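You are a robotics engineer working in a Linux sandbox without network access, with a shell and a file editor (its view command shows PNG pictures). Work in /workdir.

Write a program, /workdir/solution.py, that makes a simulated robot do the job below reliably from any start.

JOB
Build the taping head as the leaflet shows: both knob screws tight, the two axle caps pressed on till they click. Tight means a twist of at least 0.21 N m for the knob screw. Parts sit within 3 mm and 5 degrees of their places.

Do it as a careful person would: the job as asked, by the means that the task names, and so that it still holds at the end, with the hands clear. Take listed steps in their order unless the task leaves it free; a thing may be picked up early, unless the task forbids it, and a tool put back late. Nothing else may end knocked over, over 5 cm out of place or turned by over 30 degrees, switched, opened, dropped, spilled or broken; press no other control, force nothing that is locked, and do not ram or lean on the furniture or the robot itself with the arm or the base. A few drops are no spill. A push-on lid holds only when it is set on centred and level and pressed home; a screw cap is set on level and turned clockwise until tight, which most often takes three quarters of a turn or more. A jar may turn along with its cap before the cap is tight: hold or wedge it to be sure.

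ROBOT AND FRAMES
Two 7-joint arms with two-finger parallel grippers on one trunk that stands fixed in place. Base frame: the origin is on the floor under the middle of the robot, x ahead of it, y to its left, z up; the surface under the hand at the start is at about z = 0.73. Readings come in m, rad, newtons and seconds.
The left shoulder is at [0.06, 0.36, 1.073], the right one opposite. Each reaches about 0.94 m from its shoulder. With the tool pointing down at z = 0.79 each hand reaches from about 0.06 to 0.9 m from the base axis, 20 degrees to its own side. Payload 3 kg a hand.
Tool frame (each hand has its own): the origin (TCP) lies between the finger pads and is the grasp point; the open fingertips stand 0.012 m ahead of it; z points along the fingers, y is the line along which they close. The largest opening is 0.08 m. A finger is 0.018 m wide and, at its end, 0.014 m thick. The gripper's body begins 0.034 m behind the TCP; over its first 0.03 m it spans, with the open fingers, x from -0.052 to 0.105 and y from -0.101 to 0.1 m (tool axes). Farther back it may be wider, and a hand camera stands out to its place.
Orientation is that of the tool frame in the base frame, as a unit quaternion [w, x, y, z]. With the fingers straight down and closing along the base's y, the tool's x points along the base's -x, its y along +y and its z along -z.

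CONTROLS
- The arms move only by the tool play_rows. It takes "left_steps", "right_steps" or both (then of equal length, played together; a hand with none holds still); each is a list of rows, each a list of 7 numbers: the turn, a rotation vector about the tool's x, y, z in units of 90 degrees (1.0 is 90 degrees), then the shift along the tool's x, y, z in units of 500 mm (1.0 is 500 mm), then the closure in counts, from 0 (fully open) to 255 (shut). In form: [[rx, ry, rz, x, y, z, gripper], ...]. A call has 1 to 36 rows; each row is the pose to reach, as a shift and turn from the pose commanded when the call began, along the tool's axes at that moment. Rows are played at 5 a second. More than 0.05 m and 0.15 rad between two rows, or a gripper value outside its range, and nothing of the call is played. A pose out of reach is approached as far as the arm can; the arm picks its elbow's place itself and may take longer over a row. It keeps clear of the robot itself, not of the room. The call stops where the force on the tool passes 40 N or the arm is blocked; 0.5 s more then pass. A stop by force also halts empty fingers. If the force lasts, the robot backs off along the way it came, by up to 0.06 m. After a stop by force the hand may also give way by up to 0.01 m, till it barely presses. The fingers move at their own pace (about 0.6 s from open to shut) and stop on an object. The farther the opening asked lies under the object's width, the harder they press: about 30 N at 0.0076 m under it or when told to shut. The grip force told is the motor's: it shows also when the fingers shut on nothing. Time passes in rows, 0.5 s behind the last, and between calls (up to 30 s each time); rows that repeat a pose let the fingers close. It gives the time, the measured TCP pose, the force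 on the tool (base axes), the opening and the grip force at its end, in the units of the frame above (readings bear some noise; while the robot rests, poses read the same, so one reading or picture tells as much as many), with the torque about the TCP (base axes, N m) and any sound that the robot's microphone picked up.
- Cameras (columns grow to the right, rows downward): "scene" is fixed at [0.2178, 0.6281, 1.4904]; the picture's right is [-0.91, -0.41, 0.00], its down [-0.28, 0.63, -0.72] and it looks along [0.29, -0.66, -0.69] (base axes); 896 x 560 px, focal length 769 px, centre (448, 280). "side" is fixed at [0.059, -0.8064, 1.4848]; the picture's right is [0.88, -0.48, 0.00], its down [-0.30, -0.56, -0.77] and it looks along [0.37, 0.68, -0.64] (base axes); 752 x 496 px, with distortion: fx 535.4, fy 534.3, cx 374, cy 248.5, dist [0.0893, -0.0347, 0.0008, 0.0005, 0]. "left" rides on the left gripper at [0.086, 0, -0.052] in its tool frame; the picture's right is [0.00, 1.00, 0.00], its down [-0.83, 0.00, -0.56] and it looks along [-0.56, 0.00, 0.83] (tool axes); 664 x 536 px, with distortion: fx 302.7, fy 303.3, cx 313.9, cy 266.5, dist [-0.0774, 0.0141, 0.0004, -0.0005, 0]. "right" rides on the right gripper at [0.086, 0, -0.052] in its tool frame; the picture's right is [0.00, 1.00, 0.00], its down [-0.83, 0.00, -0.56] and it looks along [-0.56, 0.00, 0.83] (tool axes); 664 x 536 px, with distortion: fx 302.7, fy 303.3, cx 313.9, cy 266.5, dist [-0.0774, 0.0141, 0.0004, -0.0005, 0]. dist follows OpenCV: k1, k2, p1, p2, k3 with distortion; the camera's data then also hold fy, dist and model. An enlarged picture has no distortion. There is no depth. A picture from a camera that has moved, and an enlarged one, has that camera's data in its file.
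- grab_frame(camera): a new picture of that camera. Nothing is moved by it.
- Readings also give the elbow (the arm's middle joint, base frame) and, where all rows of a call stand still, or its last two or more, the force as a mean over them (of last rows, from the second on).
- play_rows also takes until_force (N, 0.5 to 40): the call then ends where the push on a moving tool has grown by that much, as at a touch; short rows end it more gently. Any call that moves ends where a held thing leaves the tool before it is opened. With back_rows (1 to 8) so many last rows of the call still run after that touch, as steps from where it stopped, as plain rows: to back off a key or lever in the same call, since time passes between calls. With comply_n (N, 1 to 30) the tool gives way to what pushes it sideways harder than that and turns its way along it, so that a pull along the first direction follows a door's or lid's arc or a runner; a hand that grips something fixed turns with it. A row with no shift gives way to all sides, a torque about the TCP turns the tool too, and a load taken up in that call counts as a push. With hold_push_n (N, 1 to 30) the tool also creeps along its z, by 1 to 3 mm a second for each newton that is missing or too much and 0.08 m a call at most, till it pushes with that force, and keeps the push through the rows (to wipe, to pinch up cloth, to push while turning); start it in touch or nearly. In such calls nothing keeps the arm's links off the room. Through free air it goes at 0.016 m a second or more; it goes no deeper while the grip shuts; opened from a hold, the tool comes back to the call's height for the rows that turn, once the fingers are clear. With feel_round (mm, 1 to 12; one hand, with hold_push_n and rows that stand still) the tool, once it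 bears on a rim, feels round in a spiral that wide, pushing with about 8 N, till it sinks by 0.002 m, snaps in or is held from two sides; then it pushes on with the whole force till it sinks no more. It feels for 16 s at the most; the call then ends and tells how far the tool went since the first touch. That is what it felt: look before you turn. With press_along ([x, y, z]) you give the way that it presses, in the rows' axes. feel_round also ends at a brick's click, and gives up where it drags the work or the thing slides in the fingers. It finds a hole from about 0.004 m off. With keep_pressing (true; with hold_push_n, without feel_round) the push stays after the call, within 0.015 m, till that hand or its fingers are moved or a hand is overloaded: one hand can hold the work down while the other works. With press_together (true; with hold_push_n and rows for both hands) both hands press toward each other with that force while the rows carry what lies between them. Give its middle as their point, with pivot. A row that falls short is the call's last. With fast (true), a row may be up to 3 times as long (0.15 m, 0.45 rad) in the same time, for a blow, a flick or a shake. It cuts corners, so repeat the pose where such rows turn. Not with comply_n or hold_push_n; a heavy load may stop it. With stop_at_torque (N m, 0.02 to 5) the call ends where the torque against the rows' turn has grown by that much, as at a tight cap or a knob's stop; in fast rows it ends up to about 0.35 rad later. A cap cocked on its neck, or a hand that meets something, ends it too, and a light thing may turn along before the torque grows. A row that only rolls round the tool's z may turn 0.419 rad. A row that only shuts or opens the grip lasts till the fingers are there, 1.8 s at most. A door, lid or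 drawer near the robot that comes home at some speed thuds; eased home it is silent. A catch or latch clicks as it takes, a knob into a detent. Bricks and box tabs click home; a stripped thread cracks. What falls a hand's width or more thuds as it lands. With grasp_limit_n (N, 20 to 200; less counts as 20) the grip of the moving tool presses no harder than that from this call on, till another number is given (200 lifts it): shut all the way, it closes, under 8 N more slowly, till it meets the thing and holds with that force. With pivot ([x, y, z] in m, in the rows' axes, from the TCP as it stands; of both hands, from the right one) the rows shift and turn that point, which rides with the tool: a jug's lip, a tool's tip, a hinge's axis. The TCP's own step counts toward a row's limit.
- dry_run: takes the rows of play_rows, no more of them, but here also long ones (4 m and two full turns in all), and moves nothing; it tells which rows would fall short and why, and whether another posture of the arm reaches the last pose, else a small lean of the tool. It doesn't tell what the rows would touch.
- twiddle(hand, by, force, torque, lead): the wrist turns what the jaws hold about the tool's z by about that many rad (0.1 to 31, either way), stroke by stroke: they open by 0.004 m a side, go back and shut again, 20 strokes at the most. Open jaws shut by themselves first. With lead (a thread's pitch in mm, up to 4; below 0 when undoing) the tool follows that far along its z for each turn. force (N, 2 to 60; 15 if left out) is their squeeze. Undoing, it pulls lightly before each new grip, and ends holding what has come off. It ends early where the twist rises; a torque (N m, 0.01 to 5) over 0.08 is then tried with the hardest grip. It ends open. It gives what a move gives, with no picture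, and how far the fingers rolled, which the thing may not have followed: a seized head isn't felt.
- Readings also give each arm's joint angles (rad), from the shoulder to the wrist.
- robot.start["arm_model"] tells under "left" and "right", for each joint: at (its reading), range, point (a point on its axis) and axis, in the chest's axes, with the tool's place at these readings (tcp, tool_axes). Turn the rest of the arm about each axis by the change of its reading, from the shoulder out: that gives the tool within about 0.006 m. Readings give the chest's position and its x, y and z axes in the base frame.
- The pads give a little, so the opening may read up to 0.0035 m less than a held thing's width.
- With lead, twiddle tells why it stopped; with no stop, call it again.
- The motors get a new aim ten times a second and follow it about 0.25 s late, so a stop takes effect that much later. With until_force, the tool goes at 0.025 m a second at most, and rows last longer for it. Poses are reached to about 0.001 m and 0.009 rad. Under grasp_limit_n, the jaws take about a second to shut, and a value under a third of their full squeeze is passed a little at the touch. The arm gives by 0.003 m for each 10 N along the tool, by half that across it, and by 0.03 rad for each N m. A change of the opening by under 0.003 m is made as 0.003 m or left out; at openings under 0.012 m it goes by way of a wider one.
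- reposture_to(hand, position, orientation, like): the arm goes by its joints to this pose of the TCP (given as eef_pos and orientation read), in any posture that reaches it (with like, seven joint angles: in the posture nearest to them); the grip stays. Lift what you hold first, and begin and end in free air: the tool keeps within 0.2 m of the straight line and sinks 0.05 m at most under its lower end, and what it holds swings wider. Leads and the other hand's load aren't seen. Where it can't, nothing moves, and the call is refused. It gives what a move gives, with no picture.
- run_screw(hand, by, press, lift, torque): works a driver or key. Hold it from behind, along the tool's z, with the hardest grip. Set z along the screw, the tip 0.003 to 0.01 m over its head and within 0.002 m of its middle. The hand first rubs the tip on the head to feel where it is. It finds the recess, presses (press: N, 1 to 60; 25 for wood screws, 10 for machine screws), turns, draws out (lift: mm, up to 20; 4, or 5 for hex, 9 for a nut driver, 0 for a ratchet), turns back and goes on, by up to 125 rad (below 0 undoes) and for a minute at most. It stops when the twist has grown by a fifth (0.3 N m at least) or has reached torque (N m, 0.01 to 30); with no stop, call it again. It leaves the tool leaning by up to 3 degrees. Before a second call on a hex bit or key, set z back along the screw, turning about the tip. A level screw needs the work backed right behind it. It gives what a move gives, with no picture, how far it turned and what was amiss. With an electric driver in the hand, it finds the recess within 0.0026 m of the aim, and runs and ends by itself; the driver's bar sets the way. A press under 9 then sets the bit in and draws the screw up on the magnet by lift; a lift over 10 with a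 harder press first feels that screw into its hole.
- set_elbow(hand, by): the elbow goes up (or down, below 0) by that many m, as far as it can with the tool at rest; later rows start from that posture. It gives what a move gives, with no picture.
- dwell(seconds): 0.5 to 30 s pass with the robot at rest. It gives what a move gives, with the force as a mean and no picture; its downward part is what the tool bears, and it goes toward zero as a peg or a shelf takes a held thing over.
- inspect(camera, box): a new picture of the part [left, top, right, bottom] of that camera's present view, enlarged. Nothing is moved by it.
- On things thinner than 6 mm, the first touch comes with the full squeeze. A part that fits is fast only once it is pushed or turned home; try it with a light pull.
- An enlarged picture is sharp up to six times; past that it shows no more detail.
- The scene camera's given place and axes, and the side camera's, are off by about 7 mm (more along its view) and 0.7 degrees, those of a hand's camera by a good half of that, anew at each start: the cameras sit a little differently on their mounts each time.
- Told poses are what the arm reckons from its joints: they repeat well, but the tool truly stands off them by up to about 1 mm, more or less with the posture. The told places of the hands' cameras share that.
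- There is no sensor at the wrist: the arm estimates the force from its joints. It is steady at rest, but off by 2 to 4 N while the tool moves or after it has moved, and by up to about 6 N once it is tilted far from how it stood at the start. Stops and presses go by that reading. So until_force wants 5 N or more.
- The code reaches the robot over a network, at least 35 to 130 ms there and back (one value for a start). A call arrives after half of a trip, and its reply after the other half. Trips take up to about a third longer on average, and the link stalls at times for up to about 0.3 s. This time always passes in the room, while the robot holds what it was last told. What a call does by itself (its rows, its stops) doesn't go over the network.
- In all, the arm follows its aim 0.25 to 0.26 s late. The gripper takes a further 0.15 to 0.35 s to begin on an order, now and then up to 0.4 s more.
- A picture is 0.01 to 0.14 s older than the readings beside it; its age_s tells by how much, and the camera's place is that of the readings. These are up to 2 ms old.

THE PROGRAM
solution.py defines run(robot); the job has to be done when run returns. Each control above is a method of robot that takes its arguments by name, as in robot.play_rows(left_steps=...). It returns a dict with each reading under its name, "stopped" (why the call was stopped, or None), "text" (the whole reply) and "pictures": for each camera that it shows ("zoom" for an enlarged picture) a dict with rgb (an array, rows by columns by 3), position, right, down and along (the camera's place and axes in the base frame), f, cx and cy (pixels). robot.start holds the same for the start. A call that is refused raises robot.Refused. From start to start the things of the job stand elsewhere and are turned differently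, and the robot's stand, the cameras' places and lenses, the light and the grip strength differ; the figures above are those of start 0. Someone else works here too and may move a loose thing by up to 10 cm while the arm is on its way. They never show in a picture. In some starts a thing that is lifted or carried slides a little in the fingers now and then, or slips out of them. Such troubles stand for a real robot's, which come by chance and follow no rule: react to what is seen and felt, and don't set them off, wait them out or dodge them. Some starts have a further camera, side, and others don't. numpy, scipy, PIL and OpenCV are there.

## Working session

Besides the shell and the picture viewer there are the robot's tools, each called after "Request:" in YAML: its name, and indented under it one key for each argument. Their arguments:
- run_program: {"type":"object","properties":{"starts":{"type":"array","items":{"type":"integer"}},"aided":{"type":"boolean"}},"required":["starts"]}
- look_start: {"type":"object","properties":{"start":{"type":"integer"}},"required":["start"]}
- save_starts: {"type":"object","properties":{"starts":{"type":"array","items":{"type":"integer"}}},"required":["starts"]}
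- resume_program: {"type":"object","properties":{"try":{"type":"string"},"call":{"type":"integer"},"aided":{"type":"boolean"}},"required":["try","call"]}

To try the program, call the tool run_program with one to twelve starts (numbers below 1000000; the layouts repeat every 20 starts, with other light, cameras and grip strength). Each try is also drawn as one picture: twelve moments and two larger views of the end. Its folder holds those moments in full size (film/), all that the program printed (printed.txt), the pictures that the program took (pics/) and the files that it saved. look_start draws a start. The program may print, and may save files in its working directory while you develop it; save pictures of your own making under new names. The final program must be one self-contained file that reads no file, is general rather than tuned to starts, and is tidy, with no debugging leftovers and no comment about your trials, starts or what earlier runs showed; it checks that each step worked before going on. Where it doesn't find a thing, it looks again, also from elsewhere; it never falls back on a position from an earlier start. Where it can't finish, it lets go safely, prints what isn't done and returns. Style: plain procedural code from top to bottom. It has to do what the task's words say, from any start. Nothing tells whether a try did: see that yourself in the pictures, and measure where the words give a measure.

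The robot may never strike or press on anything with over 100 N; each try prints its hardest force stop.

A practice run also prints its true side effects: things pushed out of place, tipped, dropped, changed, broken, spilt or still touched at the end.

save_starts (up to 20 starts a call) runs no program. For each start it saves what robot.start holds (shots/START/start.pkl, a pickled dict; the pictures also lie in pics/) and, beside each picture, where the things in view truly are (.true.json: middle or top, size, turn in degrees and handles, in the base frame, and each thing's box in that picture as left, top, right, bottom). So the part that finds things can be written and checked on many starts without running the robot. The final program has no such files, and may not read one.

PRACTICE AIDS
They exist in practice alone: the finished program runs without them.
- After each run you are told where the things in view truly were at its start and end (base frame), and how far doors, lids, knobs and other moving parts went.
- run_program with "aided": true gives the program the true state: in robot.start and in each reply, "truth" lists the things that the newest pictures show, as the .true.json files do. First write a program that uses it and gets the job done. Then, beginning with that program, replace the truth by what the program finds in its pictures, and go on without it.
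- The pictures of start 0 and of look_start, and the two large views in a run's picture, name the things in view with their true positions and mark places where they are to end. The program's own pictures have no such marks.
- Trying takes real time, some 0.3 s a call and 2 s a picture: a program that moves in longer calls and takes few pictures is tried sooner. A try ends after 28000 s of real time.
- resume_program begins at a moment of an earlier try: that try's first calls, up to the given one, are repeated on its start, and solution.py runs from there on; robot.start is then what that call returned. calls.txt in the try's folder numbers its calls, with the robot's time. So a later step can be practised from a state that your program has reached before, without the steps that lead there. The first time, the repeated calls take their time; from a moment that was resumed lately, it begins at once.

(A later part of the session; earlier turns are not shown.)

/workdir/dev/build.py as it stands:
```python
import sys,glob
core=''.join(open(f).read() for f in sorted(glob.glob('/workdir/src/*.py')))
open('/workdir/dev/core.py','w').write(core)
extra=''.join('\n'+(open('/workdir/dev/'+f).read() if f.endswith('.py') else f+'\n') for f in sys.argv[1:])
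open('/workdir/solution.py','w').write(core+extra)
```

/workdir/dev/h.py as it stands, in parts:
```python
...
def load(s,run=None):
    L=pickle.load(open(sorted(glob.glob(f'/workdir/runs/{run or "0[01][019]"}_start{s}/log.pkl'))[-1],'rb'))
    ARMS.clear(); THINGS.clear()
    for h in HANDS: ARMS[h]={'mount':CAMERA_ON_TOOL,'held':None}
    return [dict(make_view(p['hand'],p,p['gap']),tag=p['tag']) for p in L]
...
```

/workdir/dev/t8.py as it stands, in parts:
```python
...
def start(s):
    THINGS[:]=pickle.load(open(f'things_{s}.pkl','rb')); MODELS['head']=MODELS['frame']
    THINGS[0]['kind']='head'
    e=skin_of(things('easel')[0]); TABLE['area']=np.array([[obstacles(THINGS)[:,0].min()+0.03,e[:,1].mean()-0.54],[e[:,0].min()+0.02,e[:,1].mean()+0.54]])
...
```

```bash
cd /workdir; cat /tmp/s2.txt /tmp/s3.txt | wc -l; grep -h "FAIL\|Error\|Trace" /tmp/s2.txt /tmp/s3.txt | cut -c1-220; head -c 900 runs/049_start217/calls.txt; echo; grep -n "left the tool\|thud" runs/049_start217/calls.txt | cut -c1-250; ls runs/049_start217 | head
```

```text
138
213 3 ['early-screw', '@0', 'FAIL upper bush'] 33
235 13 ['early-cap', '@0', 'screw*:7.2', 'FAIL cap'] 20
237 15 ['screw*:7.8', 'FAIL cap'] 25
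266 7 ['FAIL screw'] 29
1 0.1 s dry_run
2 3.9 s play_rows
3 4.0 s dry_run
4 7.2 s play_rows
5 7.3 s grab_frame
6 7.4 s dry_run
7 10.0 s play_rows
8 10.1 s grab_frame
9 10.2 s dry_run
10 13.0 s play_rows
11 13.1 s grab_frame
12 13.2 s dry_run
13 15.8 s play_rows
14 15.9 s grab_frame
15 16.0 s dry_run
16 20.8 s play_rows
17 20.9 s dry_run
18 23.5 s play_rows
19 23.5 s grab_frame
20 23.6 s dry_run
21 26.2 s play_rows
22 26.3 s grab_frame
23 26.4 s dry_run
24 29.2 s play_rows
25 29.3 s grab_frame
26 29.4 s dry_run
27 32.0 s play_rows
28 32.1 s grab_frame
29 35.9 s dry_run
30 38.9 s play_rows
31 39.0 s inspect
32 39.1 s dry_run
33 42.5 s play_rows
34 42.6 s inspect
35 42.7 s dry_run
36 46.3 s play_rows
37 46.4 s inspect
38 46.5 s dry_run
39 49.9 s play_rows
40 50.0 s inspect
41 50.1 s dry_run
42 53.3 s play_rows
43 53.4 s inspect
44 54.5 s dry_run
45 59.7 s play_rows
46 63.1 s play_rows
47 63.2 s dry_run
48 69.0 s p
calls.txt
film
film.png
pics
printed.txt
solution.py
```

View /workdir/runs/049_start217/film.png

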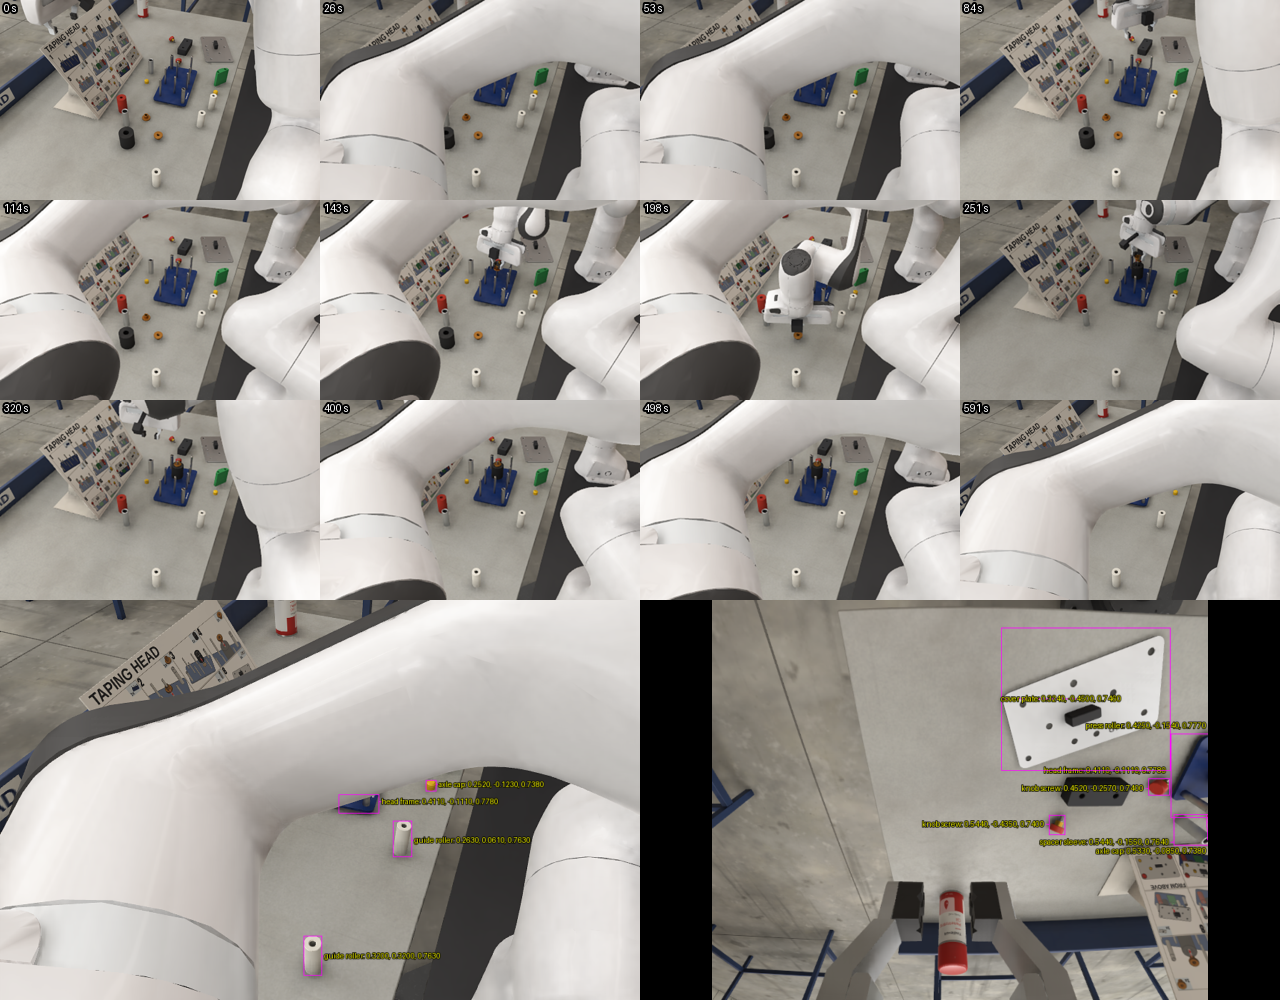

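```bash
cd /workdir; awk '$2>250 && $2<300' runs/049_start217/calls.txt | tr '\n' ';'; echo; for d in runs/049_start2*; do echo -n "$(basename $d): dwell $(grep -c dwell $d/calls.txt) twiddle $(grep -c twiddle $d/calls.txt) ; "; done; echo; grep twiddle runs/049_start212/calls.txt | tr '\n' ';'; echo; python - <<'E'
import glob,json,os
for f in sorted(glob.glob('/workdir/runs/049_start217/pics/*.json'),key=lambda f:int(os.path.basename(f).split('_')[0]))[55:90]:
    j=json.load(open(f)); print(os.path.basename(f),[round(x,3) for x in j['position']], j.get('time'),end=' | ')
E
```

```text
175 251.3 s play_rows;176 254.3 s play_rows;177 255.3 s play_rows;178 257.5 s play_rows;179 257.6 s inspect;180 257.8 s inspect;181 260.1 s dry_run;182 260.2 s dry_run;183 261.4 s play_rows;184 261.5 s dry_run;185 264.5 s play_rows;186 264.6 s grab_frame;187 264.8 s inspect;188 266.6 s play_rows;189 266.7 s inspect;190 267.8 s play_rows;191 270.6 s play_rows;192 271.7 s play_rows;193 273.9 s play_rows;194 275.5 s dwell;195 276.9 s play_rows;196 278.3 s play_rows;197 278.4 s dry_run;198 282.8 s play_rows;199 282.9 s grab_frame;200 283.0 s dry_run;201 287.6 s play_rows;202 287.7 s grab_frame;203 287.8 s dry_run;204 292.4 s play_rows;205 292.5 s grab_frame;206 296.2 s dry_run;
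049_start208: dwell 0 twiddle 6 ; 049_start209: dwell 0 twiddle 6 ; 049_start210: dwell 1 twiddle 6 ; 049_start211: dwell 0 twiddle 7 ; 049_start212: dwell 0 twiddle 13 ; 049_start213: dwell 0 twiddle 8 ; 049_start214: dwell 1 twiddle 11 ; 049_start215: dwell 3 twiddle 6 ; 049_start216: dwell 0 twiddle 6 ; 049_start217: dwell 2 twiddle 0 ; 049_start218: dwell 0 twiddle 6 ; 049_start219: dwell 0 twiddle 8 ; 
466 777.3 s twiddle;467 854.2 s twiddle;468 915.0 s twiddle;469 943.2 s twiddle;470 963.8 s twiddle;471 973.8 s twiddle;472 990.1 s twiddle;473 1013.9 s twiddle;567 1215.7 s twiddle;568 1272.8 s twiddle;569 1295.7 s twiddle;570 1318.8 s twiddle;571 1334.6 s twiddle;
202_zoom.json [0.456, -0.085, 0.924] None | 208_zoom.json [0.455, -0.085, 0.94] None | 209_zoom.json [0.455, -0.085, 0.94] None | 215_left.json [0.271, 0.046, 0.925] None | 217_zoom.json [0.271, 0.046, 0.925] None | 219_zoom.json [0.271, 0.045, 0.872] None | 230_left.json [0.165, -0.022, 1.041] None | 233_left.json [0.275, 0.039, 1.04] None | 236_left.json [0.317, -0.079, 1.04] None | 240_zoom.json [0.505, 0.034, 1.032] None | 243_zoom.json [0.423, -0.057, 1.034] None | 246_zoom.json [0.482, 0.026, 1.032] None | 249_zoom.json [0.398, -0.061, 1.033] None | 253_zoom.json [0.492, 0.036, 1.033] None | 256_zoom.json [0.41, -0.052, 1.033] None | 259_zoom.json [0.473, -0.037, 1.032] None | 262_zoom.json [0.38, -0.114, 1.033] None | 266_zoom.json [0.463, 0.028, 1.033] None | 269_zoom.json [0.376, -0.057, 1.033] None | 272_zoom.json [0.495, 0.027, 1.033] None | 275_zoom.json [0.411, -0.061, 1.033] None | 279_left.json [0.37, 0.361, 1.112] None | 282_left.json [0.591, 0.339, 1.111] None | 285_left.json [0.589, 0.079, 1.113] None | 288_left.json [0.35, 0.062, 1.113] None | 293_right.json [0.369, -0.44, 1.113] None |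 297_right.json [0.59, -0.419, 1.112] None | 300_right.json [0.59, -0.161, 1.112] None | 303_right.json [0.35, -0.14, 1.112] None | 306_zoom.json [0.589, -0.034, 1.032] None | 310_zoom.json [0.515, 0.065, 1.033] None | 313_zoom.json [0.289, -0.512, 1.034] None | 316_zoom.json [0.333, -0.399, 1.033] None | 319_zoom.json [0.62, -0.631, 1.032] None | 322_zoom.json [0.662, -0.515, 1.032] None | 
```

```bash
cd /workdir; sed -n 458,476p runs/049_start212/calls.txt | tr '\n' ';'; grep twiddle runs/049_start214/calls.txt | tr '\n' ';'; cat > solution.py <<'E'
def run(robot):
    for by, tq in [(31, .34)] * 3 + [(4, .28)] * 2 + [(2, .34)] * 3:
        r = robot.twiddle(hand="right", by=by, torque=tq, lead=1.25)
        print(by, tq, [l for l in r["text"].split("\n") if l.startswith(("fingers", "strokes", "stopped"))], r["right_eef_pos"], r["time"])
E
```

```text
458 707.6 s play_rows;459 707.8 s inspect;460 707.9 s inspect;461 709.8 s play_rows;462 709.9 s inspect;463 710.0 s inspect;464 711.7 s play_rows;465 714.0 s play_rows;466 777.3 s twiddle;467 854.2 s twiddle;468 915.0 s twiddle;469 943.2 s twiddle;470 963.8 s twiddle;471 973.8 s twiddle;472 990.1 s twiddle;473 1013.9 s twiddle;474 1014.7 s play_rows;475 1016.3 s play_rows;476 1016.4 s inspect;619 961.0 s twiddle;620 987.3 s twiddle;621 989.4 s twiddle;622 991.4 s twiddle;623 993.5 s twiddle;624 995.6 s twiddle;633 1052.7 s twiddle;634 1065.0 s twiddle;699 1211.4 s twiddle;700 1268.7 s twiddle;701 1280.8 s twiddle;
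```

Request:
resume_program:
  try: "049_start212"
  call: 465

```text
start 212: the program ran to its end; ended at 1014 s after 8 calls; force stops 0; side effects: none; picture: runs/050_start212/film.png
truly, at the start (base frame, m): head frame middle [0.528, -0.037, 0.778], turned -89.0 degrees; spacer sleeve middle [0.393, 0.146, 0.764], turned 116.0 degrees; spacer sleeve middle [0.502, 0.215, 0.764], turned 82.0 degrees; guide roller middle [0.394, -0.003, 0.763], turned 79.0 degrees; guide roller middle [0.673, -0.055, 0.763], turned -41.0 degrees; guide roller middle [0.459, 0.377, 0.763], turned 107.0 degrees; wiper roller middle [0.426, 0.047, 0.763], turned -89.0 degrees; press roller middle [0.619, 0.252, 0.758], turned 103.0 degrees; flanged bush middle [0.783, 0.254, 0.739], turned -178.0 degrees; flanged bush middle [0.432, 0.214, 0.739], turned -90.0 degrees; tape chute middle [0.553, 0.169, 0.763], turned 2.0 degrees; cover plate middle [0.509, -0.305, 0.746], turned -90.0 degrees; knob screw middle [0.664, -0.171, 0.74], turned -69.0 degrees; knob screw middle [0.654, -0.406, 0.74], turned 39.0 degrees; axle cap middle [0.391, -0.206, 0.738], turned 57.0 degrees; axle cap middle [0.407, -0.16, 0.738], turned 34.0 degrees
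truly, at the end (base frame, m): head frame middle [0.527, -0.037, 0.778], turned -88.0 degrees; spacer sleeve middle [0.474, 0.059, 0.777], turned 103.0 degrees; spacer sleeve middle [0.578, -0.133, 0.777], turned 57.0 degrees; guide roller middle [0.57, -0.024, 0.776], turned 149.0 degrees; guide roller middle [0.519, 0.018, 0.776], turned 1.0 degrees; guide roller middle [0.565, 0.052, 0.776], turned 72.0 degrees; wiper roller middle [0.492, -0.13, 0.776], turned -28.0 degrees; press roller middle [0.538, -0.081, 0.777], turned 80.0 degrees; flanged bush middle [0.538, -0.08, 0.752], turned 138.0 degrees; flanged bush middle [0.538, -0.081, 0.801], turned -10.0 degrees; tape chute middle [0.482, -0.037, 0.776], turned -88.0 degrees; cover plate middle [0.526, -0.037, 0.826], turned -88.0 degrees; knob screw middle [0.664, -0.171, 0.74], turned -69.0 degrees; knob screw middle [0.475, 0.059, 0.821], turned 117.0 degrees; axle cap middle [0.391, -0.206, 0.738], turned 57.0 degrees; axle cap middle [0.407, -0.16, 0.738], turned 34.0 degrees
31 0.34 ['fingers rolled: 18.85', 'strokes: 7'] [0.4767, 0.0596, 0.8464] 777.3
31 0.34 ['fingers rolled: 14.05', 'strokes: 7'] [0.4763, 0.0593, 0.848] 854.2
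31 0.34 ['fingers rolled: 10.996', 'strokes: 6'] [0.4755, 0.061, 0.8469] 915.0
4 0.28 ['fingers rolled: 3.997', 'strokes: 3'] [0.4758, 0.0593, 0.847] 943.2
4 0.28 ['fingers rolled: 0.14', 'strokes: 2', 'stopped: the twist at the wrist rose to the torque asked for'] [0.4757, 0.0589, 0.8475] 963.8
2 0.34 ['fingers rolled: 2.007', 'strokes: 2'] [0.4742, 0.0586, 0.8472] 973.8
2 0.34 ['fingers rolled: 2.007', 'strokes: 3'] [0.4752, 0.0606, 0.848] 990.1
2 0.34 ['fingers rolled: 2.007', 'strokes: 3'] [0.4746, 0.0594, 0.8491] 1013.9
```

```bash
cd /workdir; sed -n 608,636p runs/049_start214/calls.txt | tr '\n' ';'; cat > solution.py <<'E'
def run(robot):
    print(robot.start["text"][:300], robot.start["right_eef_pos"], robot.start["left_eef_pos"])
    hand = "right" if robot.start["right_finger_gap"] < 0.035 and robot.start["right_eef_pos"][2] < 0.9 else "left"
    for by, tq in [(31, .34)] * 3 + [(4, .28)] * 3:
        r = robot.twiddle(hand=hand, by=by, torque=tq, lead=1.25)
        print(by, tq, [l for l in r["text"].split("\n") if l.startswith(("fingers", "strokes", "stopped"))], r[hand + "_eef_pos"], r[hand + "_wrist_force"], r[hand + "_joint angles"], r["time"])
E
```

```text
608 885.0 s play_rows;609 885.1 s dry_run;610 885.1 s dry_run;611 890.5 s play_rows;612 890.6 s inspect;613 890.7 s inspect;614 892.5 s play_rows;615 892.6 s inspect;616 892.6 s inspect;617 894.3 s play_rows;618 896.6 s play_rows;619 961.0 s twiddle;620 987.3 s twiddle;621 989.4 s twiddle;622 991.4 s twiddle;623 993.5 s twiddle;624 995.6 s twiddle;625 996.7 s play_rows;626 998.3 s play_rows;627 998.4 s inspect;628 998.8 s inspect;629 999.6 s play_rows;630 1001.0 s play_rows;631 1003.1 s play_rows;632 1004.3 s play_rows;633 1052.7 s twiddle;634 1065.0 s twiddle;635 1065.8 s play_rows;636 1067.5 s play_rows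;
```

Request:
resume_program:
  try: "049_start214"
  call: 618

```text
start 214: the program ran to its end; ended at 1018 s after 6 calls; force stops 0; side effects: head screw0 is still touched; picture: runs/051_start214/film.png
truly, at the start (base frame, m): head frame middle [0.549, -0.153, 0.778], turned -90.0 degrees; spacer sleeve middle [0.406, 0.277, 0.764], turned -140.0 degrees; spacer sleeve middle [0.513, 0.231, 0.764], turned 170.0 degrees; guide roller middle [0.451, 0.114, 0.763], turned 47.0 degrees; guide roller middle [0.386, -0.075, 0.763], turned -30.0 degrees; guide roller middle [0.584, 0.0, 0.763], turned -22.0 degrees; wiper roller middle [0.397, 0.174, 0.763], turned 29.0 degrees; press roller middle [0.584, 0.231, 0.758], turned -102.0 degrees; flanged bush middle [0.438, -0.125, 0.739], turned 61.0 degrees; flanged bush middle [0.492, 0.173, 0.739], turned -86.0 degrees; tape chute middle [0.589, 0.064, 0.763], turned 32.0 degrees; cover plate middle [0.461, -0.437, 0.746], turned 94.0 degrees; knob screw middle [0.398, -0.216, 0.74], turned 86.0 degrees; knob screw middle [0.652, -0.573, 0.74], turned -43.0 degrees; axle cap middle [0.436, -0.274, 0.738], turned 22.0 degrees; axle cap middle [0.643, -0.185, 0.738], turned -52.0 degrees
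truly, at the end (base frame, m): head frame middle [0.544, -0.103, 0.778], turned -98.0 degrees; spacer sleeve middle [0.578, -0.206, 0.777], turned -179.0 degrees; spacer sleeve middle [0.509, 0.001, 0.777], turned 135.0 degrees; guide roller middle [0.597, -0.021, 0.776], turned 25.0 degrees; guide roller middle [0.589, -0.097, 0.776], turned -28.0 degrees; guide roller middle [0.546, -0.046, 0.776], turned 4.0 degrees; wiper roller middle [0.493, -0.188, 0.776], turned -26.0 degrees; press roller middle [0.547, -0.148, 0.777], turned 134.0 degrees; flanged bush middle [0.547, -0.148, 0.752], turned 106.0 degrees; flanged bush middle [0.547, -0.148, 0.801], turned -23.0 degrees; tape chute middle [0.5, -0.094, 0.776], turned -98.0 degrees; cover plate middle [0.543, -0.103, 0.827], turned -98.0 degrees; knob screw middle [0.51, 0.001, 0.822], turned 106.0 degrees; knob screw middle [0.652, -0.573, 0.74], turned -43.0 degrees; axle cap middle [0.436, -0.274, 0.738], turned 22.0 degrees; axle cap middle [0.643, -0.185, 0.738], turned -52.0 degrees
time: 896.6
left_eef_pos: [0.3406, 0.661, 1.0393]
left_orientation: [0.002, 0.001, 1.0, -0.003]
left_wrist_force: [-0.2, 0.0, 1.5]
left_moment: [0.09, 0.01, 0.01]
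left_finger_gap: 0.0342
left_grip_force: 0.0
left_joint angles: [-2.587, 1.122, 1.993, 2.464, -0.969, 1.461, -0.059]
left_elbow: [-0.13,  [0.5098, 0.0027, 0.845] [0.3406, 0.661, 1.0393]
31 0.34 ['fingers rolled: 18.675', 'strokes: 7'] [0.5096, 0.0039, 0.8423] [-2.0, -0.1, -0.6] [-1.321, -1.218, 1.841, 1.892, 1.059, 1.257, 1.667] 961.0
31 0.34 ['fingers rolled: 7.226', 'strokes: 4', 'stopped: the grip shut on nothing'] [0.5074, 0.0064, 0.8538] [-1.3, -1.3, 0.2] [-1.48, -0.826, 2.122, 1.946, 0.635, 0.99, -0.927] 1009.6
31 0.34 ['fingers rolled: 0.0', 'strokes: 0', 'stopped: the jaws are shut, and hold nothing'] [0.5074, 0.0064, 0.8538] [-1.3, -1.4, 0.2] [-1.48, -0.826, 2.122, 1.946, 0.635, 0.99, -0.927] 1011.7
4 0.28 ['fingers rolled: 0.0', 'strokes: 0', 'stopped: the jaws are shut, and hold nothing'] [0.5073, 0.0064, 0.8538] [-1.3, -1.4, 0.1] [-1.48, -0.826, 2.122, 1.946, 0.635, 0.99, -0.927] 1013.8
4 0.28 ['fingers rolled: 0.0', 'strokes: 0', 'stopped: the jaws are shut, and hold nothing'] [0.5073, 0.0065, 0.8538] [-1.4, -1.4, 0.0] [-1.48, -0.826, 2.122, 1.946, 0.635, 0.99, -0.927] 1015.8
4 0.28 ['fingers rolled: 0.0', 'strokes: 0', 'stopped: the jaws are shut, and hold nothing'] [0.5073, 0.0065, 0.8538] [-1.4, -1.2, 0.1] [-1.48, -0.826, 2.122, 1.946, 0.635, 0.99, -0.927] 1017.9
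```

View /workdir/runs/049_start214/film.png

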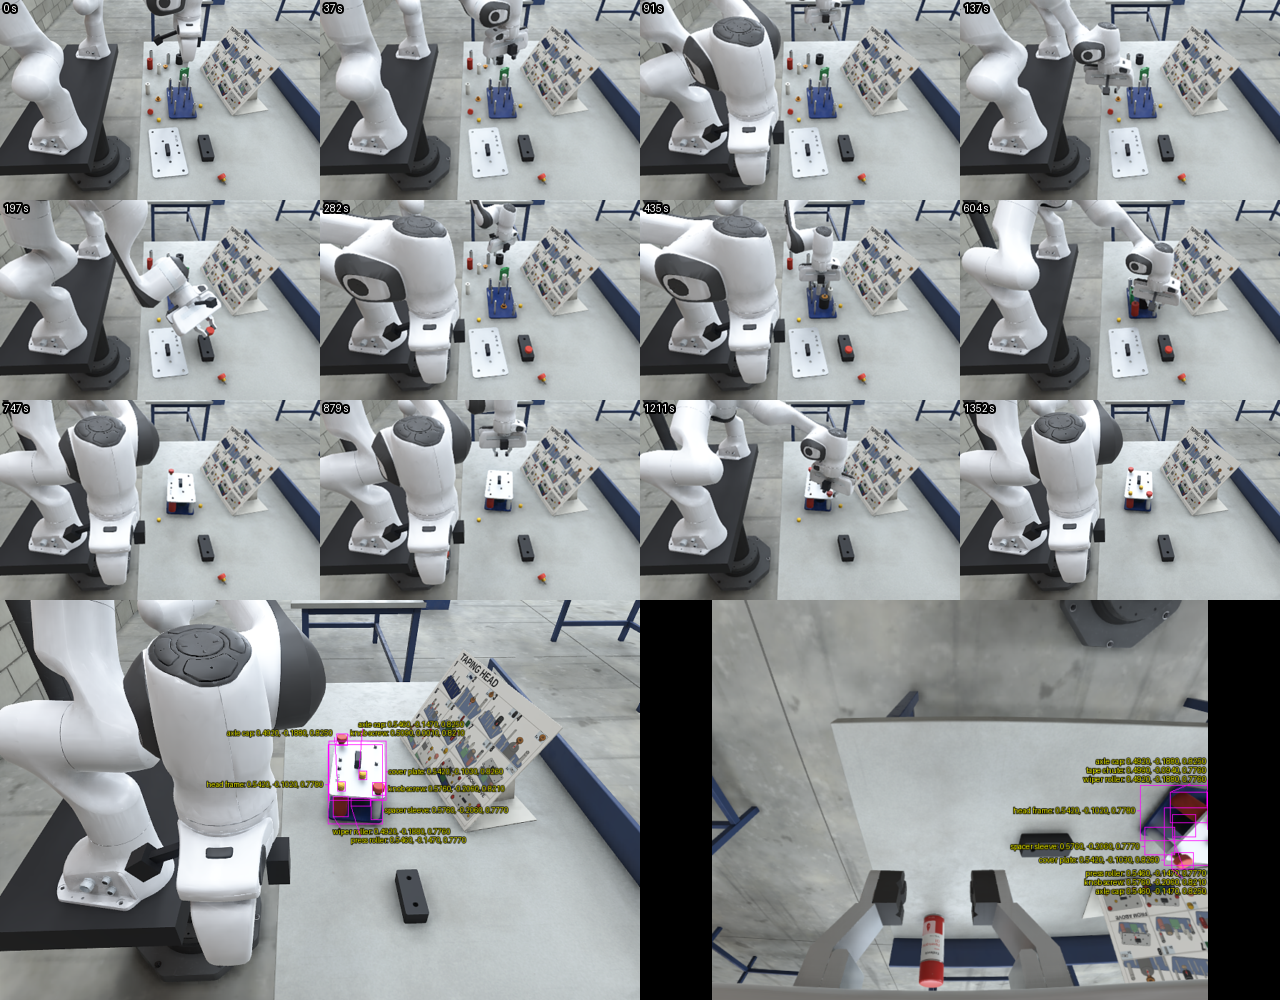

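```bash
cd /workdir/dev && python build.py && cmp /workdir/solution.py sol_049.py; wc -l /workdir/src/*; cat /workdir/src/70_job.py
```

```text
  286 /workdir/src/10_base.py
  190 /workdir/src/20_vision.py
  233 /workdir/src/25_find.py
  272 /workdir/src/30_motion.py
  265 /workdir/src/40_plan.py
  192 /workdir/src/50_search.py
  275 /workdir/src/60_handle.py
  148 /workdir/src/70_job.py
 1861 total


# ----------------------------------------------------------------- the job

# The leaflet's steps: the part, its seat on the frame, and how far over that the hand stops.
STEPS = [("lower bush", (*PRESS_PIN, 12.7), 42), ("press", (*PRESS_PIN, 17.7), 1),
         ("upper bush", (*PRESS_PIN, 61.7), 3), *[("guide", (*pin, 12.7), 1) for pin in GUIDE_PINS],
         ("wiper", (*WIPER_PIN, 12.7), 1), ("chute", (-2, -46, 12.3), 1),
         *[("sleeve", (*post, 12.5), 1) for post in POSTS], ("plate", (0, 0, 80.3), 0.5),
         *[("screw", (*post, 73.4), 4) for post in POSTS],
         *[("cap", (*pin, 86), 4) for pin in (PRESS_PIN, WIPER_PIN)]]
TORQUE, LEAST_TORQUE, PITCH = 0.34, 0.28, 1.25


def turn_in(robot, hand, angle, torques):
    """Turns the screw by the angle, once for each torque. Tells whether the twist came up."""
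    for torque in torques:
        why = read_arms(robot.twiddle(hand=hand, by=angle, torque=torque, lead=PITCH))["stopped"] or ""
        slipped = re.search(r"about ([0-9.]+) N m", why)
        if "torque asked for" in why or (slipped and float(slipped[1]) >= LEAST_TORQUE):
            return True
    return False


def tighten(robot, hand):
    """Turns the screw in until the twist comes up, and then follows that up. Tells whether it is tight."""
    if not turn_in(robot, hand, 31, [TORQUE] * 3) and not turn_in(robot, hand, 4, [LEAST_TORQUE] * 3):
        return False
    turn_in(robot, hand, 2, [TORQUE] * 3)
    return True


def click_on(robot, hand):
    """Presses the cap down. Tells whether it was heard to snap on."""
    feel(robot, hand, raised(ARMS[hand]["tool"], -0.014), 28)
    return any("snap" in sound or "click" in sound for sound in SOUNDS)


FASTENERS = {"screw": tighten, "cap": click_on}


def gap_over(robot, hand, thing, seat):
    """How far over its seat the picture shows the part, or None if it is not there."""
    thing["T"] = head()["T"] @ seat
    is_there(robot, hand, head())
    thing["T"] = place = head()["T"] @ seat
    heights = np.arange(0, (PIN_TOP + 4) * MM - seat[2, 3], 0.004)
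    for some in (heights[:1], heights):
        view = look(robot, hand, np.vstack([skin_of(thing), skin_of(thing) + some[-1] * UP]))
        T, share = clearest(fit(thing["kind"], raised(place, height), [view], (0.7, 0.7, 3, 0.5, 0.5, 1), 2.5,
                                without(thing)) for height in some)
        if share > (0.8 if some is not heights else 0.6):
            return T[2, 3] - place[2, 3]
    return None


def finish(robot, hand, thing, grip, seat, stop):
    """Fastens a part that has been lowered on to the head, lets go and checks it. Tells whether it is on."""
    kind = thing["kind"]
    seat = seat @ pose(rotation=turn("z", heading((inv(head()["T"]) @ thing["T"])[:, 0]) * (kind in ROUND)))
    fast = kind not in FASTENERS
    for _ in range(3):
        if holds(hand) and kind in FASTENERS:
            fast = FASTENERS[kind](robot, hand)
        let_go(robot, hand)
        gap = gap_over(robot, hand, thing, seat)
        if gap is None:
            return False
        if fast and gap < max(0.002, stop - 0.004):
            return True
        thing["T"] = head()["T"] @ raised(seat, gap)
        grip = aloft(grip, hand_boxes(FULL_OPENING)[[0, 3]], HOLDS[kind][1] * MM)
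        set_jaws(robot, hand, opening_for(kind, grip))
        if grasp(robot, hand, thing, grip) and kind not in FASTENERS:
            feel(robot, hand, head()["T"] @ raised(seat, stop) @ ARMS[hand]["grip"], 20)
        elif ARMS[hand]["held"] and not holds(hand):
            let_go(robot, hand)
            return False
    let_go(robot, hand)
    raise Trouble(f"the {NAMES[kind]} does not go home")


def fit_part(robot, kind, place, stop):
    """One step of the leaflet."""
    seat = pose(np.array(place) * MM)
    for _ in range(24):
        thing, hand, tool, goals, host = next_move(robot, kind, raised(seat, stop * MM))
        grip, seats = inv(thing["T"]) @ tool, relative(goals, host)
        if kind == "plate" and host and not sight(robot, hand, seat, grip):
            continue
        if not take(robot, hand, thing, grip):
            continue
        SOUNDS.clear()
        place = put(robot, hand, host, seats)
        over_seat = host is head() and norm((inv(head()["T"] @ seat) @ thing["T"])[:2, 3]) < 0.01
        if place is None and holds(hand):
            set_aside(robot, hand)
        elif not over_seat:
            leave(robot, hand, place)
        elif finish(robot, hand, thing, grip, seat, stop * MM):
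            MODELS["head"] = joined(MODELS["head"], MODELS[kind], seat[:3, 3])
            THINGS[:] = without(thing)
            for other in THINGS:
                other["sure"] = False
            return
        else:
            look_for(robot, [thing])
    raise Trouble(f"the {NAMES[kind]} could not be fitted")


def fetch_early(robot):
    """Moves away the small parts that would be shut in once the head has been built up."""
    built = MODELS["frame"]
    for kind, place, _ in STEPS:
        built = joined(built, MODELS[kind], np.array(place) * MM)
    with_margin = carry(head()["T"], built["skin"] * [1.06, 1.11, 1])
    points = np.vstack([with_margin, obstacles(things("easel") + things("block"))])
    for thing in things("cap") + things("screw"):
        if not (thing["kind"] == "screw" and upright(thing["T"])) and cost_to_take(thing, points) > 4:
            plan = choose(robot, [thing], free_places(thing, as_it_rests(thing)))
            if plan and take(robot, plan[1], thing, inv(thing["T"]) @ plan[2]):
                set_aside(robot, plan[1])


def withdraw(robot, hand):
    """Gets the hand empty and out of the way."""
    try:
        if holds(hand):
            set_aside(robot, hand)
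        park(robot, hand)
    except (Trouble, robot.Refused) as trouble:
        print(f"The {hand} hand is not clear: {trouble}")


def run(robot):
    set_up(robot)
    done = 0
    try:
        take_stock(robot)
        for step in STEPS:
            fetch_early(robot)
            fit_part(robot, *step)
            done += 1
    except (Trouble, robot.Refused) as trouble:
        print(f"Stopped: {trouble}.")
        print("Not fitted:", ", ".join(NAMES[kind] for kind, _, _ in STEPS[done:]))
    for hand in HANDS:
        withdraw(robot, hand)
```

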